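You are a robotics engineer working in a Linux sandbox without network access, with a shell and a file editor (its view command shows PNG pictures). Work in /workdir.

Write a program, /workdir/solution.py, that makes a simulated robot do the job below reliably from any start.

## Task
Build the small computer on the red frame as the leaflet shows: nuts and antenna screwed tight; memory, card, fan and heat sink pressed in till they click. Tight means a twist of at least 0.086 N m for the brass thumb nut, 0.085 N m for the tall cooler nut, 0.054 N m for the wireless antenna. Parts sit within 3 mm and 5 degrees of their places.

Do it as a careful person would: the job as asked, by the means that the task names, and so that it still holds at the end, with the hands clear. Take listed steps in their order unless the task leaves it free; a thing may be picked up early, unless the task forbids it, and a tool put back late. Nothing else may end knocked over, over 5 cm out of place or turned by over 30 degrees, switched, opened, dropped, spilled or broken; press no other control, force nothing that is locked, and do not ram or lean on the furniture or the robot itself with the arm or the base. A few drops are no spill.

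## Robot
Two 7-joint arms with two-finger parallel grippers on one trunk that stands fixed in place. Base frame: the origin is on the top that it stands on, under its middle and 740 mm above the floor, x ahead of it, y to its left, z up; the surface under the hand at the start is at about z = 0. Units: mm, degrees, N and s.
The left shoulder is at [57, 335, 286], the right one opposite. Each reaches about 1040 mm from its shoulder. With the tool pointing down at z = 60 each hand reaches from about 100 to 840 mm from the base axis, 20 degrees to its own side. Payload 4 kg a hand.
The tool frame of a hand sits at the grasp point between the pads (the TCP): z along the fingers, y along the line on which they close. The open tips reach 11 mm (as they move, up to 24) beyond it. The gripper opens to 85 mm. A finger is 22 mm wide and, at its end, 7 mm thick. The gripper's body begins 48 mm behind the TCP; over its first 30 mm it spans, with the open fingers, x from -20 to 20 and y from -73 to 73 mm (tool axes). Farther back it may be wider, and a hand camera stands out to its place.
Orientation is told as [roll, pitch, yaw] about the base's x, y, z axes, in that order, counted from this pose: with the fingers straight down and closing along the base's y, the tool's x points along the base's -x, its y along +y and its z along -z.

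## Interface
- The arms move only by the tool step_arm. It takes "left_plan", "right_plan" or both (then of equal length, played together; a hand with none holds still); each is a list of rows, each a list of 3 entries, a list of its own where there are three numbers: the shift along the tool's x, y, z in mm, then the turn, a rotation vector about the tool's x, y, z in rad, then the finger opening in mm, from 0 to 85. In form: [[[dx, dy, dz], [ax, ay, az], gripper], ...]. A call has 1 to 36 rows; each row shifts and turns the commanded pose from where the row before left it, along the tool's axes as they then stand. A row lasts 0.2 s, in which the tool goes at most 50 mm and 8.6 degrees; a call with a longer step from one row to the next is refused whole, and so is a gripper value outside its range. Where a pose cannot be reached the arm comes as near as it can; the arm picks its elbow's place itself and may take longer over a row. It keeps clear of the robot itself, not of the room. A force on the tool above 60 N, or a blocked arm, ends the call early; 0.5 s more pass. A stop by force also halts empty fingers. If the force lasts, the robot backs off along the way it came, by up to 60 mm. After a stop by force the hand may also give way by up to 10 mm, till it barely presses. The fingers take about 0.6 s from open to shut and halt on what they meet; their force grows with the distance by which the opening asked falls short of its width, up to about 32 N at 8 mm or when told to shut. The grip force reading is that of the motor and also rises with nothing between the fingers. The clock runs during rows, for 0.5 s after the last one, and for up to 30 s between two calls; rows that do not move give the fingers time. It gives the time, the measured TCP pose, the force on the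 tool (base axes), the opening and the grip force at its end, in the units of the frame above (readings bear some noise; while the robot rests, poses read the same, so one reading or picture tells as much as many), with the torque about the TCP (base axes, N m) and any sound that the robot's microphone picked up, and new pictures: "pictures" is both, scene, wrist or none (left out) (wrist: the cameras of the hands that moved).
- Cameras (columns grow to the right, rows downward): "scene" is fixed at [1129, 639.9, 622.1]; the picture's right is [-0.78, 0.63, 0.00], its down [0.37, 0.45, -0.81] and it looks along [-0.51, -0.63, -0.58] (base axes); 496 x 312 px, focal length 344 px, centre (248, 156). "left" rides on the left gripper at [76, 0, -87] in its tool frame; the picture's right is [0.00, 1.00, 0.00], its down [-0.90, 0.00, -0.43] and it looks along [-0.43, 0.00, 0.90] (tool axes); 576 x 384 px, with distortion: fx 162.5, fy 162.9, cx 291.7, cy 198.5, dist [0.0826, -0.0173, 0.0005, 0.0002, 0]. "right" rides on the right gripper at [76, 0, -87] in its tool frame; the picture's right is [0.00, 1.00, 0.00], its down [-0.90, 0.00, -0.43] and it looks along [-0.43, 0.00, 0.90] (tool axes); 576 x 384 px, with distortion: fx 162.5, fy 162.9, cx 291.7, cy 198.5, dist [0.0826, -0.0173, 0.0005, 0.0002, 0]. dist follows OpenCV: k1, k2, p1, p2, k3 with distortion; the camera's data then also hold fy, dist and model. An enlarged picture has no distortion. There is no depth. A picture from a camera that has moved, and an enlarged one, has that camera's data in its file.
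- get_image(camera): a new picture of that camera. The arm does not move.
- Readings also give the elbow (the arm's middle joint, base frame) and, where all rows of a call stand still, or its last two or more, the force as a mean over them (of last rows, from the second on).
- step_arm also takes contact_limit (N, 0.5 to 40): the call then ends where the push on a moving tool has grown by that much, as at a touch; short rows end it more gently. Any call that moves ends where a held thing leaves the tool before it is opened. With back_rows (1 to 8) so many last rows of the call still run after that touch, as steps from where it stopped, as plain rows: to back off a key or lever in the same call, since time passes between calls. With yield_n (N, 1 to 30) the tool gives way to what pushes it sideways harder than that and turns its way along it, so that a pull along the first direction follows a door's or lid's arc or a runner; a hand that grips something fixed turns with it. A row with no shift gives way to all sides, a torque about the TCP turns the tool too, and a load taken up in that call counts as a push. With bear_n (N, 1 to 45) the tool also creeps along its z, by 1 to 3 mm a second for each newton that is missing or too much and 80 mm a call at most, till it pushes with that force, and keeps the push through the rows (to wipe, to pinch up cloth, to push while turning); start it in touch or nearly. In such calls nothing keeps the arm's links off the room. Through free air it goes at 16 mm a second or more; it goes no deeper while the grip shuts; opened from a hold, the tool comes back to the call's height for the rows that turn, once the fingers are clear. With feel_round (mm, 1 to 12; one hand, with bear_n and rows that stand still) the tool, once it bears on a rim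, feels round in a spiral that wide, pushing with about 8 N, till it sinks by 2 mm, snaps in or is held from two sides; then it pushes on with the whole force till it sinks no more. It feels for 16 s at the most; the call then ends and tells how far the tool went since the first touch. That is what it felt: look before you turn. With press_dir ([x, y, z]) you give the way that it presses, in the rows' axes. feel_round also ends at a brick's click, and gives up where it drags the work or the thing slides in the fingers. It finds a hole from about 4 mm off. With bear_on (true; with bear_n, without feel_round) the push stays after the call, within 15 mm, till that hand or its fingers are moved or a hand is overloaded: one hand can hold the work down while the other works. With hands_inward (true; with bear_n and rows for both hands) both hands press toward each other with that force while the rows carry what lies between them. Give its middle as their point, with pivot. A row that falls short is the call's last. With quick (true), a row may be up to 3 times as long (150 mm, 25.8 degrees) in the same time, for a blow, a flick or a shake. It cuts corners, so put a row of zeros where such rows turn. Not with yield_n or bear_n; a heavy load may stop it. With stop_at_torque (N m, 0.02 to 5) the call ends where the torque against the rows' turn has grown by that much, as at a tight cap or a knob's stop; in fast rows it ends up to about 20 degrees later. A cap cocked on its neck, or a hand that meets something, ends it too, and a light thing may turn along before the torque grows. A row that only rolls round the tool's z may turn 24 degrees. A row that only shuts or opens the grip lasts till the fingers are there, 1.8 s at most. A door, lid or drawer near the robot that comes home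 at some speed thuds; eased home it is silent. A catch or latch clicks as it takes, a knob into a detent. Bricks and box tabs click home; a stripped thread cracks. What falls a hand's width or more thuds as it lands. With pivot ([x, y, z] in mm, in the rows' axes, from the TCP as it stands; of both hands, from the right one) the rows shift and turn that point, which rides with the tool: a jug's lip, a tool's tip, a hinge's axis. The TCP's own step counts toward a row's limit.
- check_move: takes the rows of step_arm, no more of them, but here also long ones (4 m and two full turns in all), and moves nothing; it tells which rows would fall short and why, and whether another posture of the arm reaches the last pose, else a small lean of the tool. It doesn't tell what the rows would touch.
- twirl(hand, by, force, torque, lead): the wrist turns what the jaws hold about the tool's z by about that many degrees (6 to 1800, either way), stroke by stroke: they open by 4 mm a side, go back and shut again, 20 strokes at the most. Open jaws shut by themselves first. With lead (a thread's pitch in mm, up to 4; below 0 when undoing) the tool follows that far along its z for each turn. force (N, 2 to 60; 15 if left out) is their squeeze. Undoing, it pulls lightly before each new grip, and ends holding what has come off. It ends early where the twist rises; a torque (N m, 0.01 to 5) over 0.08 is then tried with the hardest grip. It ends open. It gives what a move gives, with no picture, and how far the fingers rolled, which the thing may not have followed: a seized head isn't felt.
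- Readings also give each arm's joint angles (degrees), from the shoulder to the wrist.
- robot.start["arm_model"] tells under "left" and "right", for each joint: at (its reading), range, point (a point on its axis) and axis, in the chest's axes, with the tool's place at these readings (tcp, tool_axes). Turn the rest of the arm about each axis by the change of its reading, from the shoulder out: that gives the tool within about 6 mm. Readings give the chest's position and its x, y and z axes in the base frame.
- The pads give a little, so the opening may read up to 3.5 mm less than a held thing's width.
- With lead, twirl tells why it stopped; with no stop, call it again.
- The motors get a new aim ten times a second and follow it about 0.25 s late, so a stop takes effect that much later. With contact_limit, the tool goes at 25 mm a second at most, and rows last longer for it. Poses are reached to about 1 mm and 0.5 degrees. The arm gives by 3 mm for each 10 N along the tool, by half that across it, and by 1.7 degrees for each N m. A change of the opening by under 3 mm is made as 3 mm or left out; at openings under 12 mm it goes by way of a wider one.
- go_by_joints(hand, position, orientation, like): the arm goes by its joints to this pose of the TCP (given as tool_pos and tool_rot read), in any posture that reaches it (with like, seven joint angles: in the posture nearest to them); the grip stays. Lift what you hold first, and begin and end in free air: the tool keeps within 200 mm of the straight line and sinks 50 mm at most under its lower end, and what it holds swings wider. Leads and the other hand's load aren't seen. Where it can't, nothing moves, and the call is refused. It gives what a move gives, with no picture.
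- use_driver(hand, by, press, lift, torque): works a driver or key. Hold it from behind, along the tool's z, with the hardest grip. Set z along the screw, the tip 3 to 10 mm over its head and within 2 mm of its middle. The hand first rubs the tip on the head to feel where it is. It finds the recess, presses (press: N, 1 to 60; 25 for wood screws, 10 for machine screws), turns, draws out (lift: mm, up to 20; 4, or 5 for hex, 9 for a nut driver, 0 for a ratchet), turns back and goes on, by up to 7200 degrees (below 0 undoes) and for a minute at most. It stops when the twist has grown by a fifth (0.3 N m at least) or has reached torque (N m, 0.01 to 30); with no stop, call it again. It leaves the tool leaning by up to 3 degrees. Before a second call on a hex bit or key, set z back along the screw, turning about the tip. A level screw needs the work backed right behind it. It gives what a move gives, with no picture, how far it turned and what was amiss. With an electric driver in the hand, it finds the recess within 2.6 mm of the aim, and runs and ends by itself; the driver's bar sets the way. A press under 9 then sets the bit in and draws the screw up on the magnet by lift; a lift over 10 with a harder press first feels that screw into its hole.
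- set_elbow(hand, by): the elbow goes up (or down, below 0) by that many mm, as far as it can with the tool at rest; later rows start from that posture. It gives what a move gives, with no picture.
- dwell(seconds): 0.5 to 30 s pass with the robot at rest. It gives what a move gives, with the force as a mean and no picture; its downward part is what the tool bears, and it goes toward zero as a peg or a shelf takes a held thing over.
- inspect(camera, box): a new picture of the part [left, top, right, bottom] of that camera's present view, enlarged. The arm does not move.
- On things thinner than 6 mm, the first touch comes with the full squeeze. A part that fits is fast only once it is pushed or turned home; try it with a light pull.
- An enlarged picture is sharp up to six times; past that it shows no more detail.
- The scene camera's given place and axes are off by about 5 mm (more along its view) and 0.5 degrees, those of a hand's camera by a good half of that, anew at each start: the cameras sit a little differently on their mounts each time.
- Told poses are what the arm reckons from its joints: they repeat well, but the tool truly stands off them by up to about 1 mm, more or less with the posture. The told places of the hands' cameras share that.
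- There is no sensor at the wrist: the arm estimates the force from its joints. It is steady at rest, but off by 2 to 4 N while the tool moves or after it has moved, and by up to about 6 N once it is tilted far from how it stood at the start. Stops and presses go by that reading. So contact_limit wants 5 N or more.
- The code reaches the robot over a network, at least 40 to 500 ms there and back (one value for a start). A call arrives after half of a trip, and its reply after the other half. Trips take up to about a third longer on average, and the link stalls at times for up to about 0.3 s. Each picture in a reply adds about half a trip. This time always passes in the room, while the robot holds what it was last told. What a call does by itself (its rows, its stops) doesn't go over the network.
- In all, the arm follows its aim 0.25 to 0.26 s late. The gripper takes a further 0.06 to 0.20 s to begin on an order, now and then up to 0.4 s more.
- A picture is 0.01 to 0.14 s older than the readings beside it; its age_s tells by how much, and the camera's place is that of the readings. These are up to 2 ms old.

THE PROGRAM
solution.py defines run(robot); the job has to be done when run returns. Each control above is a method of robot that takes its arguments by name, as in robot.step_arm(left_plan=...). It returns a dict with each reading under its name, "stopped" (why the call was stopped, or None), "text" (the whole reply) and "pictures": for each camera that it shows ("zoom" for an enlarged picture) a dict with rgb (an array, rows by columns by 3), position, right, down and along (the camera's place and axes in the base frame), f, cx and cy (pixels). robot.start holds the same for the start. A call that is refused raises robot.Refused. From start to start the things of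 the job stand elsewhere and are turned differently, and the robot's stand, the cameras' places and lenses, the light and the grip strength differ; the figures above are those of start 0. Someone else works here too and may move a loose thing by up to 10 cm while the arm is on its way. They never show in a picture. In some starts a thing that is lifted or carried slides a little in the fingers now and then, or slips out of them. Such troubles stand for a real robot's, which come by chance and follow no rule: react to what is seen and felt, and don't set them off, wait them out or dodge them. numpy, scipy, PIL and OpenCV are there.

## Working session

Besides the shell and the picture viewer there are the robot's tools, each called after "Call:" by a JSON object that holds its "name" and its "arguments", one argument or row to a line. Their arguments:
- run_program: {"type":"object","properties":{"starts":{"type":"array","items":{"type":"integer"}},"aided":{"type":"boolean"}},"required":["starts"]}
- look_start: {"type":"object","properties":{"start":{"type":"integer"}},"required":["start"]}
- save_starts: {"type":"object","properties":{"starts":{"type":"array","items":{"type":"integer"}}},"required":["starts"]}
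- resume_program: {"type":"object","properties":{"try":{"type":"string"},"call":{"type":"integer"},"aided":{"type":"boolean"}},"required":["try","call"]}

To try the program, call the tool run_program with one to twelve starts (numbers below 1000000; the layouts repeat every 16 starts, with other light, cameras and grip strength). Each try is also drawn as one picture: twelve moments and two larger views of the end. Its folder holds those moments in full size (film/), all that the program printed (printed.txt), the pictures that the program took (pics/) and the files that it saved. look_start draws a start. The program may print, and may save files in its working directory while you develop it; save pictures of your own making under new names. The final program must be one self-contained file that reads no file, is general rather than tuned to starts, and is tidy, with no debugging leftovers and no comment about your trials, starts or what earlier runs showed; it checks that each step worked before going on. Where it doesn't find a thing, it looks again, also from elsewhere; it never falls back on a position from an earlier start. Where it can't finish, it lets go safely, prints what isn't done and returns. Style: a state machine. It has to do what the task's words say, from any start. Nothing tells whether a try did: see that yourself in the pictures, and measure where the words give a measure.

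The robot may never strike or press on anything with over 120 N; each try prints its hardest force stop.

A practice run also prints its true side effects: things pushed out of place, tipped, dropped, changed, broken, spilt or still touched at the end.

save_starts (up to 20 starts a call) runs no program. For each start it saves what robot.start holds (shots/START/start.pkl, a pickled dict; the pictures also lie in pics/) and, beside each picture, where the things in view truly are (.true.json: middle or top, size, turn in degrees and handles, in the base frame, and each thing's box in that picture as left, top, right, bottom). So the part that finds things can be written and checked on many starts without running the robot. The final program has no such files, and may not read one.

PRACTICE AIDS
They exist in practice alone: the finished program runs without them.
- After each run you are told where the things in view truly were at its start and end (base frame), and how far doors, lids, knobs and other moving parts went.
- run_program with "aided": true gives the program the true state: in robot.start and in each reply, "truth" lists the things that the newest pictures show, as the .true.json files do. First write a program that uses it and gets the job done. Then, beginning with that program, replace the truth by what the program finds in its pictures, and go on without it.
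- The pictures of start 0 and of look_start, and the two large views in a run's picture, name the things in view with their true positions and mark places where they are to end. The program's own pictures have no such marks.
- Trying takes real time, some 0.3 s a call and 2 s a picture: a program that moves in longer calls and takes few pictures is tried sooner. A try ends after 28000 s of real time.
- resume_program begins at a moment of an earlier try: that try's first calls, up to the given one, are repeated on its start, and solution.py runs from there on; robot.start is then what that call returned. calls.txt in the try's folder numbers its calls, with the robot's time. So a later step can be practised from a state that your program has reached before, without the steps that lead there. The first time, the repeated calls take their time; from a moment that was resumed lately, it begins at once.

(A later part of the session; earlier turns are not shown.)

```bash
cd /workdir && cat src/j_build.py
```

```text
# --------------------------------------------------------------------------
# The state machine.
# --------------------------------------------------------------------------

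class Builder:
    """Each state is a method that does one thing, checks it and returns the next state; a setback leads to recover()."""

    MOST_STATES = 600
    MOST_SETBACKS = 10      # in one step

    def __init__(self, robot):
        self.robot, self.bench = robot, Bench()
        self.crew = Crew(robot, self.bench)
        self.scout = Scout(robot, self.crew, self.bench)
        self.steps, self.arm = list(STEPS), self.crew.arms[0]
        self.part = self.leg = self.failed = None
        self.setbacks, self.turned = [], 0

    def run(self):
        state = self.prepare
        for _ in range(self.MOST_STATES):
            try:
                state = state()
            except (Trouble, self.robot.Refused) as trouble:
                state = self.set_back(state, trouble)
            if state is None:
                break
        self.finish()

    @property
    def step(self):
        return self.steps[0]

    def planner(self):
        return Planner(self.bench, self.crew, self.part, self.step)

    def doubt(self, what):
        """A setback for what one poor picture seems to show, unless that has just been looked into."""
        if self.setbacks[-1:] != [what]:
            raise Trouble(what)

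    def align(self, views, point):
        if not self.scout.align(views, point, self.bench.host(self.step)):
            self.doubt('the frame is not where it was')

    # -- finding the next part

    def prepare(self):
        for arm in self.crew.arms:
            arm.unwind()
        self.scout.find_frame()
        return self.survey

    def survey(self):
        self.scout.survey()
        return self.choose

    def choose(self):
        if not self.steps:
            return None
        parts = [thing for thing in self.bench.loose if thing.kind is self.step.kind]
        if not parts:
            self.part = None
            raise Trouble('it is nowhere to be seen')
        seat = self.bench.seat(self.step)[:3, 3]
        self.part, self.turned = min(parts, key=lambda part: np.linalg.norm(part.middle - seat)), 0
        return self.locate

    def locate(self):
        part, self.part = self.part, None
        self.part = self.scout.locate(part)
        if self.part is not part:
            raise Trouble('it is gone from where it was')
        if self.seated:
            return self.fasten
        self.scout.check_neighbours(self.part)
        return self.pick

    # -- picking it up and taking it along

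    def pick(self):
        part = self.part
        arm, part.pose, grip, opening = self.planner().pick()
        self.arm = arm
        self.crew.travel(arm, arm.off(part.pose @ grip.poses[0], part), opening)
        if not self.scout.confirm(part, arm.look_at(part.corners, 15)):
            self.doubt('it is not where it was')
        goal = arm.within_reach(part.pose @ grip.poses[0], arm.REACH + 2)
        if part.kind.low and abs(part.pose[2, 2]) > 0.99:
            self.feel_for(arm, goal, opening)
        elif not arm.creep(arm.off(goal, part), goal):
            raise Trouble('the fingers met something')
        self.take(arm, grip)
        lifted = arm.within_reach(raised(arm.aim, 18), arm.REACH + 2)
        if arm.move(lifted, step=5, contact_limit=22) or lifted[2, 3] - arm.pose[2, 3] > 3.5:
            arm.creep(goal)
            self.let_go(arm)
            raise Trouble('it does not come up')
        return self.carry

    def feel_for(self, arm, goal, opening):
        """Touches a low part's top with the shut fingers, and brings them round it at the height that this tells."""
        top = self.part.middle[2] + np.ptp(self.part.shape.bounds[:, 2]) / 2
        depth = top - carry(goal, tip_reach(0) * Z)[2]
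        arm.grip(0)
        arm.go(raised(goal, depth + 5), step=8)
        arm.creep(raised(goal, depth - 8), step=3)
        height = arm.pose[2, 3] - depth
        arm.go(raised(goal, depth + 8), step=8)
        arm.grip(opening)
        if not -4.3 < height - goal[2, 3] < 1.7:
            raise Trouble('its top is not where it seems to be')
        if not arm.creep(at_height(goal, height + 1.5)):
            raise Trouble('the fingers met something')
        arm.sink_to(height)

    def take(self, arm, grip):
        arm.grip(0)
        if not (-1.6 if self.part.kind.low else -4.5) < arm.opening - grip.widths[0] < 1.8:
            arm.grip(slack(max(grip.widths[0], arm.opening)))
            raise Trouble('the fingers did not shut on it')
        # The fingers centre and square the part across their faces; along them it stays where it was.
        miss = nudged(np.eye(4), gap(np.eye(4), inverse(arm.pose) @ self.part.pose @ grip.poses[0]) * (1, 0, 1, 0, 1, 0))
        arm.load = Load(self.part, grip, miss @ inverse(grip.poses[0]), arm.opening)
        self.check_load(arm, arm.look_at(self.part.corners, 15))

    def check_load(self, arm, view):
        """Tells whether the part is still held as it was meant to be; if not, the grip is taken as it now is."""
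        load = arm.load
        if arm.twisted:
            raise Trouble('it has twisted in the fingers')
        self.scout.follow(load, view)
        distance, angle = apart(inverse(load.pose), load.grip.poses[0])
        if distance < (4.5 if load.part.kind.low else 3) and angle < 4:
            return True
        load.grip = replace(load.grip, poses=inverse(load.pose)[None])
        return False

    def carry(self):
        load = self.arm.load
        self.leg = self.planner().next_leg(self.arm, load.grip, 40 * (load.misses >= 2))
        return {'seat': self.line_up, 'rest': self.put_down, 'pass': self.pass_on}[self.leg.end]

    def put_down(self):
        arm, pose = self.arm, self.leg.pose
        self.crew.travel(arm, raised(pose, 14) @ inverse(arm.load.pose))
        if not self.check_load(arm, arm.look_at(self.part.corners, 15)):
            return self.carry
        arm.creep(raised(pose, -4) @ inverse(arm.load.pose))
        if self.part.pose[2, 3] > pose[2, 3] + 4:
            raise Trouble('something is in the way')
        self.let_go(arm)
        return self.locate

    def pass_on(self):
        giver, taker, part, grip = self.arm, self.crew.other(self.arm), self.part, self.leg.grip
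        self.crew.travel(giver, self.leg.pose @ inverse(giver.load.pose))
        if not self.check_load(giver, giver.look_at(part.corners, 15)):
            return self.carry
        try:
            self.crew.cross(taker, part.pose @ grip.poses[0] @ shift(0, 0, -90), slack(grip.widths[0], 12))
            taker.go(part.pose @ grip.poses[0] @ shift(0, 0, -40), step=20, rest=1)
            if not self.scout.confirm(part, taker.look_at(part.corners, 15), (1, 0.15, 1, 0.02, 1, 0.02), 20, giver.pose):
                raise Trouble('the other hand does not see it')
            goal = part.pose @ grip.poses[0]
            if not taker.creep(goal @ shift(0, 0, -35), goal):
                raise Trouble('the fingers met something')
            self.take(taker, grip)
        except Trouble:
            taker.load = None
            taker.grip(slack(grip.widths[0], 12))
            taker.move(taker.aim @ shift(0, 0, -90), step=20)
            raise
        opening, giver.load, self.arm = giver.load.grip.openings[0], None, taker
        giver.grip(opening)
        giver.go(giver.aim @ shift(0, 0, -70), step=20)
        self.crew.park(giver)
        self.check_load(taker, taker.look_at(part.corners, 15))
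        return self.carry

    def let_go(self, arm):
        opening, arm.load = arm.load.grip.openings[0], None
        arm.grip(opening)
        arm.go(arm.off(arm.aim, self.part), step=12)

    # -- putting it in

    def holding(self, pose):
        """The tool's pose that puts the held part at this pose over its seat."""
        seat = self.bench.seat(self.step)
        twin = at_height(inverse(seat) @ self.leg.pose, 0)
        return self.arm.within_reach(seat @ pose @ twin @ inverse(self.arm.load.pose), Arm.REACH + 3)

    def height(self):
        """How far the part is over its seat."""
        return self.part.pose[2, 3] - self.bench.seat(self.step)[2, 3]

    def line_up(self):
        arm, step, part = self.arm, self.step, self.part
        self.crew.travel(arm, self.holding(shift((step.mouth + 30) * Z)))
        for lower in (True, False):
            view = arm.look_at(np.vstack([part.corners, part.corners - self.height() * Z]), 40)
            if not self.check_load(arm, view):
                return self.carry
            self.align([view], self.bench.seat(step)[:3, 3])
            if lower:
                arm.go(self.holding(shift((step.mouth + 5) * Z)), step=12, rest=2)
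        return self.seat

    def seat(self):
        arm, step = self.arm, self.step
        arm.heard.clear()
        arm.load.misses += 1
        if step.snug:
            self.ease_in()
        else:
            arm.go(self.holding(shift((step.mouth + 2.5) * Z)), rest=1)
        # Finger tips that stand out below the part touch down before it does.
        grip = arm.load.grip
        rest = max(step.rest, -carry(grip.poses[0], tip_reach(grip.widths[0]) * Z)[2])
        arm.creep(self.holding(shift((rest - 3.5) * Z)), step=1.6)
        lead_in = step.mouth - rest
        if self.height() > rest + min(0.5 * lead_in, 2.2):
            felt = arm.feel_round()
            if self.height() > rest + (min(0.85 * lead_in, 4) if felt else min(0.65 * lead_in, 3)):
                raise Trouble('it does not go in')
        if step.thread and self.height() < step.rest - 2.8:
            raise Trouble('it went down beside its thread')
        for force in (20, 25) if step.press_at else ():
            if not self.clicked:
                arm.push(force)
        self.let_go(arm)
        return self.mount if step.press_at and self.clicked else self.verify

    def ease_in(self):
        arm, relief = self.arm, self.bench.relief(self.part)
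        ways = np.array([[self.holding(pose) for pose in self.step.easing(way)] for way in (1, -1)])
        deepest = ways[:, 20]
        way = ways[np.argmin(np.minimum(arm.effort(deepest), 20) + relief.cramp(deepest, arm.load.grip[[0, 0]]))]
        arm.go(raised(way[0], 2), step=8, rest=1)
        if arm.move(*way, contact_limit=16):
            raise Trouble('it catches on the rim')

    @property
    def clicked(self):
        return any(re.search('snap|click', sound) for sound in self.arm.heard)

    def verify(self):
        views = self.scout.examine(self.part)
        self.align(views, self.part.middle)
        if not self.scout.match(self.part, views):
            raise Trouble('it is not to be seen in its place')
        if not self.seated:
            raise Trouble('it sits {:.1f} mm aside, {:.1f} mm high and {:.0f} degrees off'.format(*self.misfit()))
        return self.fasten

    def misfit(self):
        return self.part.kind.offset(self.part.pose, self.bench.seat(self.step))

    @property
    def seated(self):
        aside, over, angle = self.misfit()
        return aside < 2.2 and -3 < over < self.step.rest + 2.2 and angle < self.step.lean

    def fasten(self):
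        return self.screw if self.step.thread else self.press if self.step.press_at and not self.clicked else self.mount

    def press(self):
        """Presses a part home from above with the shut fingers."""
        arm, part = self.arm, self.part
        poses = np.array([arm.aimed(carry(part.pose, self.step.press_at), tip_reach(0), roll) for roll in range(-120, 121, 30)])
        pose = poses[np.argmax(np.minimum(self.bench.relief(part).headroom(poses, hand_skin(0.0, 0.0), 3), 6) - arm.effort(poses))]
        self.crew.travel(arm, arm.within_reach(raised(pose, 14), arm.REACH + 2), 0)
        arm.creep(raised(pose, -6))
        for force in (24, 32, 42):
            if not self.clicked:
                arm.push(force)
        arm.go(raised(pose, 14))
        if not self.clicked:
            raise Trouble('it does not click')
        return self.mount

    def screw(self):
        """Runs a nut most of the way down in long strokes, and tightens it by feel."""
        step, thread, part = self.step, self.step.thread, self.part
        middle = (thread.tips + thread.top) / 2

        def grasp(arm, roll):
            return arm.aimed(carry(self.bench.seat(step), middle * Z), tip_reach(thread.width) - middle + thread.tips, roll)

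        def awkwardness(arm):
            return angle_between(grasp(arm, 0)[:3, 2], -Z) + 2 * min(arm.effort(grasp(arm, 0)), 20) + 0.3 * (arm is not self.arm)

        arm = self.arm = min(self.crew.arms, key=awkwardness)
        self.crew.travel(arm, arm.off(grasp(arm, -100), part), slack(thread.width))
        self.align([arm.look_at(part.corners, 45)], part.middle)
        if not arm.creep(arm.off(grasp(arm, -100), part), grasp(arm, -100)):
            raise Trouble('the fingers met something')
        free_run = 360 * step.rest / thread.pitch - 350
        for _ in range(12):
            degrees = min(160 - arm.roll, free_run - self.turned)
            if degrees > 20:
                self.turned += degrees
                arm.stroke(degrees, arm.roll + degrees + (160 if free_run - self.turned > 20 else 60), thread.width, thread.pitch)
        stops = 0
        for _ in range(6):
            arm.go(grasp(arm, arm.posture(arm.aim)[3]), step=5)
            self.turned += 1
            stops = (stops + 1) * arm.twirl(by=720, force=15, torque=thread.torque, lead=thread.pitch)
            if stops == 2:
                arm.go(arm.off(arm.aim, part), step=12)
                return self.mount
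        raise Trouble('it does not get tight')

    def mount(self):
        part, step = self.part, self.steps.pop(0)
        seat = self.bench.seat(step)
        part.pose = seat if step.thread or step.press_at else at_height(part.shape.levelled(part.pose), seat[2, 3])
        self.bench.loose.remove(part)
        self.bench.mounted.append(part)
        self.part, self.setbacks = None, []
        for arm in self.crew.arms:
            arm.heard.clear()
        return self.choose

    # -- when something goes wrong

    def set_back(self, state, trouble):
        self.setbacks.append(str(trouble))
        print(f'{self.step.kind.name}, {state.__name__}: {trouble}')
        if state != self.recover:
            self.failed = state
        if isinstance(trouble, Dropped):
            self.arm.load = None
            floor = self.bench.relief(self.part).heights(self.part.middle)
            self.part.pose = self.part.shape.rested(self.part.pose, float(floor))
        return self.recover if len(self.setbacks) <= self.MOST_SETBACKS else None

    def recover(self):
        arm, failed = self.arm, self.failed
        if not arm.load and not arm.asked:
            arm.grip(slack(arm.opening))
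        if failed in (self.line_up, self.seat, self.verify, self.press, self.screw):
            self.scout.check_frame(arm)
        if arm.load and (arm.twisted or failed == self.carry or arm.load.misses >= 4):
            self.unload()
        if arm.load:
            return self.carry
        if failed == self.prepare:
            return self.prepare
        if self.part is None:
            return self.survey
        return self.screw if self.turned else self.locate

    def finish(self):
        """Puts down what is still held, takes the hands away and tells what isn't done."""
        for action in (self.unload, *(partial(self.crew.park, arm) for arm in (self.arm, self.crew.other(self.arm)))):
            try:
                action()
            except (Trouble, self.robot.Refused) as trouble:
                print(f'while finishing: {trouble}')
        left = [step.kind.name for step in self.steps]
        print('Not done: ' + ', '.join(left) + '.' if left else 'The computer is built.')

    def unload(self):
        arm, part = self.arm, self.part
        if arm.load:
            points, room = self.bench.clearings
            free = self.bench.relief(part).heights(points, part.shape.radius) <= MAT_TOP
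            spot = points[np.argmax(np.minimum(room, part.shape.radius + 30) * free - np.linalg.norm(points - part.middle, axis=1) / 50)]
            pose = part.shape.rested(shift(spot - part.middle) @ part.pose, spot[2])
            self.crew.travel(arm, arm.within_reach(raised(pose, 30) @ inverse(arm.load.pose)))
            arm.creep(raised(arm.aim, -45))
            self.let_go(arm)


def run(robot):
    Builder(robot).run()
```

```bash
cd /workdir && cat src/f_kinds.py && cat lg.py
```

```text
# --------------------------------------------------------------------------
# The parts, the ways to hold them, and the leaflet's steps.
# --------------------------------------------------------------------------

UPRIGHT = np.eye(4)
ON_SIDES = (turn(X, 90), turn(X, -90), turn(Y, 90), turn(Y, -90))
UPSIDE_DOWN = turn(X, 180)


@dataclass
class Grips:
    """Poses of the tool in a part's frame, with the widths that they span, the openings with which the fingers come and
    go, and how poor a hold each gives."""
    poses: np.ndarray
    widths: np.ndarray
    openings: np.ndarray
    costs: np.ndarray

    def __getitem__(self, chosen):
        chosen = np.atleast_1d(chosen)
        return Grips(self.poses[chosen], self.widths[chosen], self.openings[chosen], self.costs[chosen])

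    def __len__(self):
        return len(self.poses)


def slack(width, extra=8.0):
    """The opening with which the fingers pass by a part of this width."""
    return float(np.clip(width + extra, 14, 85))


@dataclass
class Pinch:
    """Two opposite faces of a box on a part, and places between them for the finger tips."""
    axis: int
    box: tuple
    tips: tuple
    step: float = 5.0       # degrees between the tool's leans
    play: float = 8.0       # how much wider than the box the fingers open
    cost: float = 0.0

    def grips(self, shape):
        low, high = np.transpose(self.box)
        closing, width = np.eye(3)[self.axis], high[self.axis] - low[self.axis]
        first = np.eye(3)[(self.axis + 1) % 3]
        tips = list(self.tips)
        tips.insert(self.axis, [(low + high)[self.axis] / 2])
        poses = np.array([axes_pose(tip, closing, carry(turn(closing, angle), first)) @ shift(0, 0, -tip_reach(width))
                          for tip in itertools.product(*tips) for angle in np.arange(0, 360, self.step)])

        size = np.delete(high - low, self.axis)
        counts = np.insert(np.clip(size // 1.5, 8, 40).astype(int), self.axis, 1)
        face = list(itertools.product(*(np.linspace(a, b, 2 * count + 1)[1::2] for a, b, count in zip(low, high, counts))))
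        x, z = (np.float32(inverse(poses)[:, axis]) @ np.float32(np.c_[face, np.ones(len(face))]).T for axis in (0, 2))
        covered = (np.abs(x) < 11) & (np.abs(z - np.float32(tip_reach(width) - 19)) < 18.2)
        share = np.minimum(covered.mean(1) * size.prod() / min(0.8 * size.prod(), 15 * min(size.min(), 18)), 1)
        poses, share = poses[share > 0.45], share[share > 0.45]

        hand = np.vstack([points for points, _ in hand_skin(width + 1, width + 1)])
        free = ~within(poses, hand, shape.solids) & ~within(inverse(poses), shape.points[::3], hand_solids(slack(width))[6:], 3)
        poses, share = poses[free], share[free]
        costs = self.cost + 5 * (1 - share) ** 2 + np.abs(carry(inverse(poses), shape.middle)[:, 0]) / 25
        poses = np.concatenate([poses, poses @ turn(Z, 180)])
        return poses, np.full(len(poses), width), np.full(len(poses), slack(width, self.play)), np.tile(costs, 2)


@dataclass(eq=False)
class Kind:
    name: str
    shape: Shape
    turns: int                          # in so many places round its z it looks the same; 0: in all
    pinches: tuple
    rests: tuple = (UPRIGHT,)           # the stances in which it may be put down
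    levels: tuple = (MAT_TOP / 2,)      # about how high its foot may be at the start
    holder: Shape = None                # what it stands in or on at the start
    topples: bool = False               # whether it is likely to be found lying
    low: bool = False                   # whether its sides are so low that the fingers have to feel for the right height

    @cached_property
    def grips(self):
        return Grips(*(np.concatenate(column) for column in zip(*(pinch.grips(self.shape) for pinch in self.pinches))))

    @property
    def stances(self):
        """The ways in which it can lie, other than on a thin edge."""
        others = np.array([UPSIDE_DOWN, *{0: ON_SIDES[:1], 1: ON_SIDES, 2: ON_SIDES[::2], 4: ON_SIDES[:1]}[self.turns]])
        sizes = np.ptp(carry(others, box_corners(self.shape.bounds)), axis=1)
        return UPRIGHT, *others[sizes[:, 2] < 4.2 * sizes[:, :2].min(1)]

    def twins(self, pose, count=24):
        """The poses that can't be told from this one."""
        if self.turns:
            return np.array([pose @ turn(Z, 360 * k / self.turns) for k in range(self.turns)])
        return np.array([pose @ turn(Z, heading(pose[2]) + 360 * k / count) for k in range(count)])

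    def offset(self, pose, place):
        """How far a pose is from a place: sideways, upward, and in degrees."""
        step = carry(inverse(place), carry(pose, self.shape.middle * (1, 1, 0))) - self.shape.middle * (1, 1, 0)
        angle = min(apart(twin, place)[1] for twin in self.twins(pose)) if self.turns else angle_between(pose[:3, 2], place[:3, 2])
        return np.linalg.norm(step[:2]), step[2], angle


def barrel(radius, zs, tips):
    """The pinch across a round part."""
    return Pinch(1, ((-1, 1), (-radius, radius), zs), (np.arange(-4.5, 5, 1.5), tips))


LYING = (UPRIGHT, turn(Y, 90))
ANY_WAY = (*LYING, UPSIDE_DOWN)
MOTHERBOARD = Kind('motherboard', BOARD, 1, (
    Pinch(1, (span(-2.5, 74), span(-74, 22), (1.6, 31.4)), ((0,), (11,))),), levels=(26,), holder=holder_shape(160, 130, 20, -20))
THUMB_NUT = Kind('brass thumb nut', thumb_nut_shape(), 0, (
    barrel(7.4, (4, 16), (3.5, 5, 6.5, 8, 9.5, 11, 12.5)),
    Pinch(2, ((-4.5, 4.5), (-4.5, 4.5), (0, 16)), ((-4, 0, 4), (-4, 0, 4)), 15)),
    (*ANY_WAY, turn(Y, 115)), (0, MAT_TOP), topples=True)
HEAT_SINK = Kind('heat sink', heat_sink_shape(), 2, tuple(
    Pinch(axis, ((-11, 11), (-11, 11), (0, 17)), ((-6, -3, 0, 3, 6), (3, 5, 7, 9, 11, 13))) for axis in (0, 1)),
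    (*ANY_WAY, ON_SIDES[0]))
PROCESSOR = Kind('processor', processor_shape(), 1, (
    *(Pinch(axis, ((-20, 20), (-20, 20), (0, 1.4)), ((0,), (-1.4, 4)), play=4.6) for axis in (0, 1)),
    *(Pinch(axis, ((-17.5, 17.5), (-17.5, 17.5), (1.4, 6)), ((0,), (1.9, 2.5)), cost=4) for axis in (0, 1))),
    levels=(MAT_TOP / 2, 16), holder=holder_shape(30, 30, 10, -10), low=True)
COOLER = Kind('cooler', cooler_shape(), 2, (
    Pinch(1, ((-27, 27), (-27, 27), (0, 26)), ((-12, 0, 12), (6, 10, 14, 18))),
    Pinch(2, ((-27, 27), (-27, 27), (0, 26)), ((0,), (-10, 10)), 15)))
TALL_NUT = Kind('tall cooler nut', tall_nut_shape(), 0, (barrel(7, (20.3, 36), (12, 17, 22, 24.5, 27, 30, 33)),), LYING)
FAN = Kind('fan', fan_shape(), 4, (
    Pinch(1, ((-25, 25), (-25, 25), (0, 15)), ((-8, 0, 8), (2, 4, 6, 7.5, 9, 11, 13))),
    Pinch(2, ((-25, 25), (-25, 25), (0, 15)), ((-8, 8), (-14, 14)), 15)))
MEMORY = Kind('memory module', memory_shape(), 1, (
    Pinch(1, ((-66.5, 66.5), (-3.3, 3.3), (6, 37.2)), ((-15, 0, 15), (20, 23, 26))),
    Pinch(2, ((-64, 64), (-3, 3), (0, 37.2)), ((-45, -30, 0, 30, 45), (-2.5, 0, 2.5)))),
    ON_SIDES[:2], holder=holder_shape(143, 13, 12))
ANTENNA = Kind('antenna', antenna_shape(), 0, (barrel(6, (0, 31), (8, 12, 16, 20)),), LYING)
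CARD = Kind('graphics card', card_shape(), 1, (
    Pinch(0, ((-8, 8), (-66, 66), (8, 60.7)), ((-12, 0, 12), (38, 44))),
    Pinch(2, ((-8, -2), (-41, 41), (0, 64)), ((-6, -3, 0, 4), (-32, 0, 32)))), ON_SIDES[2:], holder=holder_shape(30.5, 114, 7.3), topples=True)
DRIVE = Kind('drive', drive_shape(), 2, (
    Pinch(0, ((-3.3, 3.3), (-34.7, 34.7), (0, 99.8)), ((0,), (74, 80))),
    Pinch(1, ((-3.3, 3.3), (-34.7, 34.7), (0, 99.8)), ((-2.8, 0, 2.8), (30, 50, 74, 80)))),
    ON_SIDES[2:3], holder=holder_shape(15, 77, 14))
SUPPLY = Kind('power supply', supply_shape(), 2, (
    Pinch(1, ((-49.6, 49.6), (-27, 27), (0, 39.6)), ((-20, 0, 20), (12, 18, 26))),
    Pinch(2, ((-49.6, 49.6), (-27, 27), (0, 39.6)), ((-20, 0, 20), (-8, 8)), 15)))

# The big ones come first: what has been found is left out of the search for the rest.
KINDS = (MOTHERBOARD, SUPPLY, DRIVE, MEMORY, CARD, COOLER, FAN, PROCESSOR, HEAT_SINK, THUMB_NUT, TALL_NUT, ANTENNA)


@dataclass
class Thread:
    pitch: float
    torque: float       # asked of the wrist, somewhat over what counts as tight
    width: float        # where the fingers turn it
    tips: float         # how far over its seat the finger tips stay
    top: float          # where the stretch that they touch ends


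@dataclass
class Step:
    kind: Kind
    host: Kind          # the part that takes it; None for the frame
    seat: tuple         # its place on the host
    mouth: float        # how far over its seat it first meets the host
    rest: float = 0.0   # how far over its seat it stays before it is pressed or screwed home
    press_at: tuple = None
    thread: Thread = None
    snug: bool = False  # whether its bay leaves it next to no play lengthwise
    lean: float = 3.5   # by how many degrees it may seem to be off and still be in

    def easing(self, way):
        """Poses over the seat by which a snug part dips one end into its bay, sets it against the wall there and comes
        level. It sways all the while, so as not to come to rest on the rim."""
        sizes = np.ptp(self.kind.shape.bounds, axis=0)[:2]
        along, tilt = way * np.eye(3)[sizes.argmax()], np.degrees(8 / sizes.max())
        across, end = np.cross(Z, along), along * sizes.max() / 2
        stages = np.array([(0, -1.5, -2.5, tilt), (17, 4.5, -2.5, tilt), (20, 4.5, 1.5, tilt), (33, 4.5, 1.5, 0), (34, 5, 0.5, 0)])
        depths, pushes, tilts = (np.interp(range(35), stages[:, 0], column) for column in stages.T[1:])
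        return [shift(end + (self.mouth - depth) * Z + push * along + np.sin(k * np.pi / 2) * across) @ turn(across, tilt) @ shift(-end)
                for k, (depth, push, tilt) in enumerate(zip(depths, pushes, tilts))]


STEPS = (
    Step(MOTHERBOARD, None, (0, 0, BOARD_SEAT), 11.5),
    *(Step(THUMB_NUT, None, (x, y, BOARD_SEAT + 1.6), 9.5, 4.3, thread=Thread(0.7, 0.12, 14.8, 7.5, 16), lean=12) for x, y in POSTS[:2]),
    Step(HEAT_SINK, MOTHERBOARD, (36.2, -40, 1.9), 4.5, 1.0, press_at=(0, 0, 17)),
    Step(PROCESSOR, MOTHERBOARD, (-25, -5, 4.6), 4.0, lean=2.5),
    Step(COOLER, MOTHERBOARD, (-25, -5, 10.5), 17.0),
    *(Step(TALL_NUT, MOTHERBOARD, (x, -5, 12.8), 13.5, 4.9, thread=Thread(0.7, 0.12, 14, 25.5, 36), lean=12) for x in (15, -65)),
    Step(FAN, COOLER, (0, 0, 22.0), 4.5, 1.0, press_at=(0, 0, 15)),
    *(Step(MEMORY, MOTHERBOARD, (-12.9, y, 2.0), 7.0, 2.5, press_at=(0, 0, 37.2)) for y in (45.9, 69.9)),
    Step(ANTENNA, MOTHERBOARD, (-30.3, -74.6, 31.6), 8.0, 3.7, thread=Thread(1.3, 0.082, 12, 14, 31), lean=12),
    Step(CARD, MOTHERBOARD, (67, -10, 2.0), 7.5, 1.2, press_at=(-5, 0, 64)),
    *(Step(DRIVE, None, (x, 148, PLATE_TOP), 20.5, snug=True) for x in (82, 42)),
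    Step(SUPPLY, None, (-42, 148, PLATE_TOP), 8.0, snug=True),
)
import sys,re
# lg.py run from_pattern_or_call to_call [all]
f=sys.argv[1]; a=int(sys.argv[2]) if len(sys.argv)>2 else 0; b=int(sys.argv[3]) if len(sys.argv)>3 else 9999; mode=sys.argv[4] if len(sys.argv)>4 else 'n'
import glob
f=glob.glob('/workdir/runs/*%s'%f)[-1] if '/' not in f else f
n=0
for l in open(f+'/log.txt'):
    l=l.rstrip()
    m=re.match(r'#(\d+)',l)
    if m: n=int(m.group(1))
    if not a<=n<=b or 'inspect' in l: continue
    if l.startswith('  CAND') and mode!='a': l=l[:150]
    if m and mode!='a':
        if mode=='q' and not re.search('stopped|heard|REFUSED|twirl',l): continue
        if mode=='n' and not re.search("stopped|heard|REFUSED|twirl|{| 3  ",l): continue
    if mode=='q' and re.match(r'== (choose|carry|let_go|mount|locate|pick)',l): continue
    l=l.replace('the force on the tool changed by as much as was asked','touch').replace(' (left hand)','').replace(' (right hand)','').replace("{'contact_limit': ",'cl').replace('step_ ','').replace('stopped in row','STOP').replace(', ',' ').replace('shown-pose','sp').replace('the twist at the wrist rose to the torque asked for','TIGHT')
    l=re.sub(r' real \d+','',l); l=re.sub(r' +',' ',l).replace('[ ','[').replace('. ',' ').replace('.]',']')
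    print(l[:230])
```

```bash
cd /workdir && cat src/g_plan.py
```

```text
# --------------------------------------------------------------------------
# What stands where on the bench, and how a part gets to its seat.
# --------------------------------------------------------------------------

@dataclass(eq=False)
class Thing:
    shape: Shape
    pose: np.ndarray
    kind: Kind = None
    holder: object = None
    examined: bool = False

    @property
    def middle(self):
        return carry(self.pose, self.shape.middle)

    @property
    def corners(self):
        return carry(self.pose, box_corners(self.shape.bounds))

    @property
    def core(self):
        """A few points well inside it."""
        return np.vstack([self.middle, self.middle + 0.4 * (self.corners - self.middle)])


@dataclass
class Bench:
    frame: Thing = None
    mat: Thing = None
    clearings: tuple = ()
    fixtures: list = field(default_factory=list)
    loose: list = field(default_factory=list)
    mounted: list = field(default_factory=list)

    def things(self, *without):
        return [thing for thing in [self.frame, *self.fixtures, *self.loose, *self.mounted] if thing and thing not in without]

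    def hiding(self, *without):
        """The things as the cameras' code takes them."""
        return [(thing.shape, thing.pose) for thing in self.things(*without)]

    def host(self, step):
        return next(thing for thing in [self.frame, *self.mounted] if thing.kind is step.host)

    def seat(self, step):
        host = self.host(step).pose
        return shift(carry(host, step.seat)) @ turn(Z, heading(host[:3, 0]))

    def move_frame(self, change):
        for thing in [self.frame, *self.mounted]:
            thing.pose = change @ thing.pose

    def missing(self, kind):
        return sum(step.kind is kind for step in STEPS) - sum(thing.kind is kind for thing in self.things())

    @property
    def complete(self):
        return not any(self.missing(kind) for kind in KINDS)

    def relief(self, *without, leeway=0):
        return Relief(self.things(*without) + [self.mat] * bool(self.mat), leeway)


class Relief:
    """How high things stand over each square millimetre of the table, with their outlines drawn in by the leeway."""

    CORNER, SIZE = np.array([100, -650]), (1300, 900)

    def __init__(self, things, leeway=0):
        self.maps = {0: np.zeros(self.SIZE, np.uint16)}     # in tenths of a millimetre
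        boxes = [carry(thing.pose, box_corners(box)) for thing in things for box in thing.shape.solids]
        for corners in sorted(boxes, key=lambda corners: corners[:, 2].max()):
            outline = cv2.convexHull(((corners[:, :2] - self.CORNER) * 16).round().astype(np.int32))
            cv2.fillConvexPoly(self.maps[0], outline, float(10 * corners[:, 2].max()), shift=4)
        self.maps[0] = cv2.erode(self.maps[0], np.ones((2 * leeway + 1,) * 2, np.uint8))

    def heights(self, points, radius=0):
        """The greatest height within the radius of each point."""
        radius = round(radius)
        if radius not in self.maps:
            shape = cv2.MORPH_ELLIPSE if radius < 10 else cv2.MORPH_RECT
            self.maps[radius] = cv2.dilate(self.maps[0], cv2.getStructuringElement(shape, (2 * radius + 1,) * 2))
        columns, rows = ((points[..., k] - self.CORNER[k] + 0.5).astype(int).clip(0, self.SIZE[1 - k] - 1) for k in range(2))
        return self.maps[radius][rows, columns] / 10

    def headroom(self, poses, groups, margin=0.0):
        """For each pose, how far its groups of points stay over all that is within the margin of them."""
        room = np.full(len(poses), np.inf)
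        for points, radius in groups:
            placed = carry(poses, points)
            over = placed[..., 2] - self.heights(placed, radius + margin)
            room = np.minimum(room, over.min(1) - (radius - 1.2) / 2)
        return room

    def cramp(self, tools, grips):
        """How little room the hand has for these grips at these poses; infinite where it has none."""
        costs = np.full(len(tools), np.inf)
        for opening, width in set(zip(grips.openings, grips.widths)):
            hand, free = hand_skin(opening, width), np.flatnonzero(grips.widths == width)
            for group in ((hand[0][0][::23], 1.2), *hand[::-1]):
                free = free[self.headroom(tools[free], [group]) > 0.2]
            costs[free] = np.clip(1 - self.headroom(tools[free], hand, 2) / 1.5, 0, 1.3)
        return costs

    def passes(self, arm, poses):
        """Whether the upper arm and the forearm stay clear."""
        elbow, wrist = arm.limbs(poses)
        points = np.array([a + share * (b - a) for a, b in ((arm.shoulder, elbow), (elbow, wrist)) for share in (0.35, 0.55, 0.75, 1)])
        return (points[..., 2] - self.heights(points, 40)).min(0) > 50


@dataclass
class Leg:
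    """Where a held part goes next: to its seat, to a rest on the bench, or into the other hand."""
    end: str
    pose: np.ndarray
    grip: Grips = None


def tilts(poses, grips, most_lean=65.0, most_slant=38.0):
    """For each pose of a part and each grip, the cost of the tool's lean and of the slant of its fingers' line."""
    leans = np.degrees(np.arccos(np.clip(-poses[:, 2, :3] @ grips.poses[:, :3, 2].T, -1, 1)))
    slants = np.degrees(np.arcsin(np.abs(poses[:, 2, :3] @ grips.poses[:, :3, 1].T).clip(0, 1)))
    return np.where((leans <= most_lean) & (slants <= most_slant), (leans / 25) ** 2 + (slants / 15) ** 2, np.inf)


def strain(relief, arm, poses, grips, lift, costs, enough=np.inf, beyond=0.0):
    """Adds to such a table what the arm's reach and the room for the hand cost, from the cheapest entries on, till enough remain."""
    rows, columns = np.nonzero(np.isfinite(costs))
    tools, table = poses[rows] @ grips.poses[columns], np.full(costs.shape, np.inf)
    costs = costs[rows, columns] + (np.where(relief.passes(arm, tools), arm.effort(tools, lift, beyond), np.inf) if arm else 0)
    order = np.argsort(costs)[:np.isfinite(costs).sum()]
    for chosen in np.array_split(order, len(order) // 150 + 1):
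        table[rows[chosen], columns[chosen]] = costs[chosen] + relief.cramp(tools[chosen], grips[columns[chosen]])
        if np.isfinite(table).sum() >= enough:
            break
    return table


class Planner:
    """Weighs the ways of getting one part to its seat: in one go, by way of the bench, or from hand to hand."""

    DETOUR, MOST_LEGS = 4.0, 4
    MEETING = np.array([520.0, 0.0, 220.0])

    def __init__(self, bench, crew, part, step):
        self.bench, self.crew, self.part, self.step = bench, crew, part, step
        self.kind, self.grips = part.kind, part.kind.grips
        self.relief = bench.relief(part, leeway=int(self.kind.low))
        self.memo = {}

    def bearable(self, cost, legs):
        """Whether a way of so many legs is good enough not to look for longer ones."""
        return cost < (np.inf if legs in (0, self.MOST_LEGS) else 2 + (self.DETOUR + 2) * legs)

    def pick(self):
        """The arm that is to pick the part up, the twin of the part's pose that its grip refers to, that grip, and the
        fingers' opening. Where the part is hemmed in, they open less and may brush what is next to it. Where no grip
        leads on to the seat, any will do to get the part out into the open."""
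        leeways = range(self.kind.low, 4)
        for leeway, legs in (*itertools.product(leeways, range(1, self.MOST_LEGS + 1)), *itertools.product(leeways, (0,))):
            cost, arm, twin, grip = self.pickup(self.part.pose, legs, self.bench.relief(self.part, leeway=leeway))
            if self.bearable(cost, legs):
                return arm, twin, grip, max(grip.openings[0] - 2 * leeway, slack(grip.widths[0], 4))
        raise Trouble('there is no way to take hold of it')

    def next_leg(self, arm, grip, doubt=0.0):
        """Where the part goes next from this grip; the doubt is added to the cost of going straight to the seat."""
        for legs in range(1, self.MOST_LEGS + 1):
            costs = {'seat': self.at_seat(arm, grip).min() + doubt, 'rest': self.by_rest(grip, legs).min(),
                     'pass': self.by_pass(arm, grip, legs)[0].min()}
            if self.bearable(min(costs.values()), legs):
                end = min(costs, key=costs.get)
                if end == 'seat':
                    return Leg(end, self.seats[self.at_seat(arm, grip).argmin()])
                if end == 'rest':
                    return self.resting(arm, grip, self.kind.rests[self.by_rest(grip, legs).argmin()], legs - 1)
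                costs, poses, takers = self.by_pass(arm, grip, legs)
                return Leg(end, poses[0, costs.argmin()], takers[costs.argmin()])
        raise Trouble('it cannot be put anywhere as it is held')

    def pickup(self, pose, legs, relief):
        """The best way of picking the part up from this pose: its cost, the arm, the pose's twin and the grip."""
        twins, ways = self.kind.twins(pose), []
        for arm in self.crew.arms:
            costs = tilts(twins, self.grips) + self.holding(arm, legs) + 0.7 * (arm is not self.crew.nearest(pose[:3, 3]))
            table = strain(relief, arm, twins, self.grips, 16, costs, 200, 7 * self.kind.low)
            twin, grip = np.unravel_index(table.argmin(), table.shape)
            ways.append((table.min(), arm, twins[twin], self.grips[grip]))
        return min(ways, key=lambda way: way[0])

    def holding(self, arm, legs):
        """The cost of getting to the seat in at most so many legs from each of the part's grips."""
        if (arm, legs) not in self.memo:
            if legs <= 1:
                costs = self.grips.costs + (self.at_seat(arm, self.grips).min(0) if legs else 0)
            else:
                costs = np.minimum(self.holding(arm, legs - 1), self.by_rest(self.grips, legs).min(0) + self.grips.costs)
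                if self.passable:
                    twins = self.kind.twins(self.part.pose)
                    givers = self.shortlist(strain(self.relief, arm, twins, self.grips, 16, tilts(twins, self.grips) + self.grips.costs).min(0))
                    passed = self.by_pass(arm, self.grips[givers], legs)[0].min(1, initial=np.inf)
                    costs[givers] = np.minimum(costs[givers], passed + self.grips.costs[givers])
            self.memo[arm, legs] = costs
        return self.memo[arm, legs]

    # -- straight to the seat

    @cached_property
    def seats(self):
        """Where the part is let go: a nut on its thread, and a low part with the finger tips on the floor beside it."""
        return self.kind.twins(raised(self.bench.seat(self.step), self.step.rest if self.step.thread else 2.8 * self.kind.low))

    def at_seat(self, arm, grips):
        costs = tilts(self.seats, grips, 51 if self.step.thread else 36)
        if self.step.press_at:
            costs += np.linalg.norm((carry(grips.poses, (0, 0, 20)) - self.step.press_at)[:, :2], axis=1) / 12
        return strain(self.relief, arm, self.seats, grips, self.step.mouth + 6, costs)

    # -- by way of the bench

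    def grounded(self, grips):
        """The cost of each grip on the part when it rests on open ground, for each way in which it can."""
        if grips is not self.grips or 'grounded' not in self.memo:
            twins = [self.kind.twins(self.kind.shape.rested(stance, 0), 2) for stance in self.kind.rests]
            costs = np.array([strain(Relief([]), None, poses, grips, 0, tilts(poses, grips, most_slant=8)).min(0) for poses in twins])
            if grips is not self.grips:
                return costs
            self.memo['grounded'] = costs
        return self.memo['grounded']

    def by_rest(self, grips, legs):
        if legs == 1:
            return np.full((1, len(grips)), np.inf)
        again = np.min([(self.grounded(self.grips) + self.holding(arm, legs - 1)).min(1) for arm in self.crew.arms], 0)
        return self.grounded(grips) + again[:, None] + self.DETOUR

    def spots(self):
        """A few open places where the part could be put down, each with its cost."""
        points, room = self.bench.clearings
        reach = self.kind.shape.radius + 6
        crowding = sum(np.clip(self.relief.heights(points[:, None] + circle(radius, 0, 24), 8) - 0.4 * radius, 0, 25).mean(1)
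                       for radius in (25, 45, 70, 100, 140))
        costs = crowding / 5 + np.linalg.norm(points - self.part.middle, axis=1) / 400 + 0.5 * (points[:, 2] < MAT_TOP)
        costs[(room < reach) | (self.relief.heights(points, reach) > MAT_TOP + 1)] = np.inf
        for _ in range(10):
            if np.isfinite(costs).any():
                yield points[costs.argmin()], costs.min()
                costs[np.linalg.norm(points - points[costs.argmin()], axis=1) < 90] = np.inf

    def resting(self, arm, grip, stance, legs=0):
        """The leg that puts the part down in this stance, where it can be taken on in so many more."""
        shape, best = self.kind.shape, (np.inf, None)
        turned = np.concatenate([self.kind.twins(turn(Z, yaw) @ stance, 2) for yaw in range(0, 360, 15)])
        for spot, cost in self.spots():
            poses = np.array([shape.rested(shift(spot - carry(pose, shape.middle)) @ pose, spot[2]) for pose in turned])
            costs = cost + strain(self.relief, arm, poses, grip, 30, tilts(poses, grip, most_slant=8))[:, 0]
            for number in np.argsort(costs)[:12:4 if stance is not UPRIGHT else 12]:
                if costs[number] < best[0]:
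                    total = costs[number] + (self.pickup(poses[number], legs, self.relief)[0] if legs else 0)
                    best = min(best, (total, poses[number]), key=lambda way: way[0])
        if best[1] is None:
            raise Trouble('there is no room to put it down')
        return Leg('rest', best[1])

    # -- from hand to hand

    @property
    def passable(self):
        return self.kind.turns and self.kind.shape.radius > 22

    def shortlist(self, costs, count=30):
        """The cheapest grips that are unlike each other."""
        poses, kept = self.grips.poses, []
        free = np.isfinite(costs)
        for best in np.argsort(costs):
            if free[best] and len(kept) < count:
                kept.append(best)
                free &= (np.linalg.norm(poses[:, :3, 3] - poses[best, :3, 3], axis=1) > 9) | ((poses * poses[best])[:, :3, :3].sum((1, 2)) < 2.96)
        return np.array(kept, int)

    def by_pass(self, giver, given, legs):
        """For each given grip and each of a few for the other hand: the cost, and the pose in which the part is passed; also those few."""
        if legs == 1 or not self.passable:
            return np.full((len(given), 1), np.inf), None, None
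        taker = self.crew.other(giver)
        takers = self.shortlist(self.holding(taker, legs - 1))
        if not len(takers):
            return np.full((len(given), 1), np.inf), None, None
        taken = self.grips[takers]
        first, second = np.broadcast_arrays(given.poses[:, None], taken.poses[None])
        across = unit(second[..., :3, 2] - first[..., :3, 2] + 1e-6) * giver.side
        ahead = first[..., :3, 2] + second[..., :3, 2] + 1e-3 * first[..., :3, 0]
        ahead = unit(ahead - dot(ahead, across)[..., None] * across)
        upright = np.tile(np.eye(4), (*ahead.shape[:2], 1, 1))
        upright[..., :3, :3] = np.stack([np.cross(across, -ahead), across, -ahead], -2)
        upright[..., :3, 3] = -(upright[..., :3, :3] @ (first + second)[..., :3, 3:])[..., 0] / 2
        poses = np.array([shift(self.MEETING) @ turn(Y, -pitch) @ upright for pitch in (0, 20, 40, 60, 80)])
        costs = giver.effort(poses @ first) + taker.effort(poses @ second) + taker.effort(poses @ second @ shift(0, 0, -90))
        costs[:, angle_between(first[..., :3, 2], second[..., :3, 2]) < 75] = np.inf
        poses, costs = np.take_along_axis(poses, costs.argmin(0)[None, ..., None, None], 0)[0], costs.min(0)
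        for width in np.unique(taken.widths):
            points = np.vstack([skin(boxes, 11) for boxes in finger_solids(slack(width, 12), width)] + [skin(PALM, 16), skin(CUFF, 32)])
            for row, (pose, held) in enumerate(zip(given.poses, given.widths)):
                chosen = np.flatnonzero(np.isfinite(costs[row]) & (taken.widths == width))
                near = [within(inverse(pose) @ taken.poses[chosen], points, hand_solids(slack(held)), margin) for margin in (6, 14)]
                costs[row, chosen] += np.where(near[0], np.inf, 1.5 * near[1])
        return costs + self.holding(taker, legs - 1)[takers] + self.DETOUR, poses, taken
```

```bash
cd /workdir && grep -n "== seat processor" runs/022_start*/log.txt | head -40; for s in 83; do n=$(grep -n "== line_up processor" runs/022_start$s/log.txt | head -1 | cut -d: -f1); sed -n "$((n-12)),$((n+40))p" runs/022_start$s/log.txt | cut -c1-260; done
```

```text
runs/022_start81/log.txt:376:== seat processor t737 real 1209
runs/022_start82/log.txt:373:== seat processor t763 real 1258
runs/022_start82/log.txt:396:== seat processor t800 real 1353
runs/022_start83/log.txt:381:== seat processor t767 real 1345
runs/022_start83/log.txt:404:== seat processor t798 real 1413
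runs/022_start83/log.txt:427:== seat processor t827 real 1474
runs/022_start83/log.txt:450:== seat processor t858 real 1540
runs/022_start83/log.txt:513:== seat processor t949 real 1697
runs/022_start84/log.txt:323:== seat processor t655 real 1200
runs/022_start85/log.txt:450:== seat processor t789 real 1392
runs/022_start86/log.txt:350:== seat processor t728 real 1148
runs/022_start86/log.txt:373:== seat processor t759 real 1219
runs/022_start86/log.txt:430:== seat processor t851 real 1364
runs/022_start88/log.txt:414:== seat processor t821 real 1357
runs/022_start89/log.txt:410:== seat processor t722 real 1254
runs/022_start91/log.txt:338:== seat processor t640 real 1199
runs/022_start91/log.txt:361:== seat processor t672 real 1288
runs/022_start91/log.txt:420:== seat processor t762 real 1446
runs/022_start93/log.txt:442:== seat processor t863 real 1423
runs/022_start94/log.txt:325:== seat processor t618 real 1145
runs/022_start95/log.txt:329:== seat processor t677 real 1203
#239 t743 step_ l 5 {'contact_limit': 7} [780.3, 372.2, 46.5] [0.0, 4.6, 90.1] F [-2.4, 0.3, 2.0] w 0.0 J7 98.5 stopped in row 5 (left hand): the force on the tool changed by as much as was asked
#240 t745 step_ l 3 {'contact_limit': 9} [780.3, 372.2, 46.4] [-0.2, 4.4, 90.1] F [-3.7, 0.1, 9.1] w 0.0 J7 98.7 
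#241 t746 step_ l 2  [779.3, 372.0, 47.3] [0.4, 4.7, 90.1] F [-3.2, -0.5, 0.1] w 0.0 J7 98.2 
#242 t747 step_ l 3  [779.9, 372.7, 56.0] [-0.3, 5.0, 90.0] F [-3.5, -0.3, -1.8] w 0.0 J7 98.8 
#243 t749 step_ l 3  [779.9, 372.7, 56.1] [-0.3, 5.0, 90.0] F [-3.3, -0.2, -1.9] w 44.3 J7 98.8 
#244 t751 step_ l 4 {'contact_limit': 7} [780.0, 372.0, 39.2] [0.0, 4.5, 90.0] F [-4.2, -0.5, 0.2] w 44.3 J7 98.7 
#245 t752 step_ l 2  [779.9, 372.4, 37.1] [0.0, 4.5, 90.1] F [-1.7, 0.1, 1.6] w 44.3 J7 98.8 
#246 t754 step_ l 3  [780.0, 372.4, 37.6] [-0.1, 4.5, 90.1] F [-1.3, 0.2, 1.9] w 39.9 J7 98.8 
#247 t754 inspect left [224, 182, 357, 270]
  FOLLOW pic 89 first  err [-0.1  0.7] foot -0.4 yaw +0.1 tilt 0/1
#248 t756 step_ l 4 {'contact_limit': 22} [779.6, 372.5, 55.8] [0.0, 4.5, 90.1] F [-2.7, 1.0, -3.1] w 39.9 J7 98.4 
== carry processor t756 real 1324
== line_up processor t756 real 1324
#249 t757 step_ l 2  [779.7, 372.1, 111.0] [-1.8, 4.4, 90.0] F [-1.5, -1.3, -1.5] w 39.9 J7 98.3 
#250 t764 step_ l 25  [658.8, -66.4, 85.2] [-0.2, 5.0, 89.3] F [-1.9, -1.9, -0.6] w 37.6 J7 63.1 
#251 t764 inspect left [174, 142, 406, 297]
  FOLLOW pic 90 slid 0.0 0.0  err [ 1.8 -0.6] foot +4.7 yaw +0.4 tilt 0/8
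  ALIGN True pic 90 sup 0.87 by [ 0.3 -0.7  0.1] frame [684.  -65.6   0.2  -0.5] err [0.6 0.2] foot +0.2 yaw -0.3 tilt 0/0
#252 t767 step_ l 5  [658.9, -66.8, 60.1] [-0.2, 5.0, 89.3] F [-2.2, 0.1, 0.2] w 37.6 J7 63.4 
#253 t767 inspect left [175, 147, 405, 301]
  FOLLOW pic 91 slid 0.0 0.0  err [ 1.2 -0.8] foot +4.6 yaw +0.3 tilt 0/8
  ALIGN True pic 91 sup 0.89 by [-0.1  0.1 -0.1] frame [684.  -65.5   0.1  -0.5] err [0.6 0.3] foot +0.1 yaw -0.3 tilt 0/0
== seat processor t767 real 1345
#254 t770 step_ l 2  [659.1, -66.7, 57.0] [-0.2, 5.0, 89.3] F [-1.7, -0.2, 0.9] w 37.6 J7 63.5 
#255 t772 step_ l 6 {'contact_limit': 7} [659.6, -67.5, 54.9] [-0.2, 5.0, 89.3] F [-2.6, -0.8, 1.7] w 37.6 J7 63.3 stopped in row 6 (left hand): the force on the tool changed by as much as was asked
#256 t774 step_ l 5 {'contact_limit': 9} [660.0, -67.4, 54.6] [0.2, 4.8, 89.9] F [-1.1, -0.1, 7.4] w 37.6 J7 62.6 
#257 t784 step_ l 10 {'bear_n': 8, 'feel_round': 3} [664.3, -75.7, 54.5] [0.1, 4.7, 89.1] F [-0.2, 2.3, 5.1] w 37.6 J7 62.0 the left tool went since the first touch: [4.3, -8.3, -0.1]
#258 t785 step_ l 1  [663.3, -75.8, 54.6] [0.1, 4.5, 89.1] F [-0.6, 0.4, 2.9] w 37.6 J7 61.9 
== set_back processor t785 real 1390 it does not go in
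== recover processor t785 real 1390
#259 t787 step_ l 2  [662.3, -76.4, 107.0] [-0.7, 5.4, 89.0] F [-1.6, 0.5, -0.5] w 37.6 J7 61.5 
#260 t788 step_ l 3  [664.1, -76.2, 109.7] [-0.5, 4.9, 89.0] F [-2.1, -0.2, 1.4] w 37.6 J7 61.1 
#261 t791 step_ l 8  [654.2, -16.0, 230.2] [-4.3, 0.1, 59.5] F [-2.9, -0.4, 0.3] w 37.6 J7 92.5 
#262 t791 inspect left [67, 7, 488, 287]
  ALIGN True pic 92 sup 0.94 by [-0.2  0.4 -0.1] frame [683.9 -65.    0.   -0.4] err [0.5 0.8] foot +0.0 yaw -0.2 tilt 0/0
== carry processor t791 real 1400
== line_up processor t791 real 1400
#263 t794 step_ l 8  [659.4, -66.7, 84.1] [-0.3, 5.0, 89.6] F [-3.0, 0.3, 1.1] w 37.6 J7 62.0 
#264 t794 inspect left [174, 142, 406, 297]
  FOLLOW pic 93 slid 0.0 0.0  err [ 1.4 -0.8] foot +4.6 yaw -0.4 tilt 0/8
  ALIGN True pic 93 sup 0.87 by [ 0.1 -0.5  0.3] frame [684.  -65.6   0.3  -0.4] err [0.6 0.2] foot +0.3 yaw -0.2 tilt 0/0
#265 t798 step_ l 5  [658.9, -67.2, 58.7] [-0.1, 4.9, 89.9] F [-1.8, 0.8, 1.2] w 37.6 J7 61.9 
#266 t798 inspect left [175, 147, 405, 301]
  FOLLOW pic 94 slid 0.0 0.0  err [ 1.  -0.3] foot +4.2 yaw -0.0 tilt 0/8
  ALIGN True pic 94 sup 0.89 by [-0.3  0.  -0.2] frame [683.7 -65.6   0.1  -0.5] err [0.3 0.2] foot +0.1 yaw -0.3 tilt 0/0
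== seat processor t798 real 1413
#267 t800 step_ l 2  [659.4, -66.8, 56.7] [-0.2, 4.9, 89.9] F [-3.4, 0.4, 1.5] w 37.6 J7 62.0 
#268 t802 step_ l 6 {'contact_limit': 7} [659.7, -67.6, 54.9] [-0.1, 4.9, 89.9] F [-2.6, 0.0, 3.2] w 37.6 J7 61.9 stopped in row 6 (left hand): the force on the tool changed by as much as was asked
#269 t804 step_ l 5 {'contact_limit': 9} [659.6, -67.6, 54.8] [-0.3, 4.9, 89.9] F [-1.9, -0.5, 9.0] w 37.6 J7 61.9 
#270 t814 step_ l 10 {'bear_n': 8, 'feel_round': 3} [664.4, -75.4, 54.7] [0.0, 5.0, 88.8] F [0.3, -0.9, 6.6] w 37.6 J7 61.9 the left tool went since the first touch: [4.4, -8.1, -0.1]
#271 t815 step_ l 1  [663.2, -75.4, 54.9] [0.1, 5.0, 88.9] F [0.0, 0.1, 6.0] w 37.6 J7 61.9 
== set_back processor t815 real 1450 it does not go in
== recover processor t815 real 1450
```

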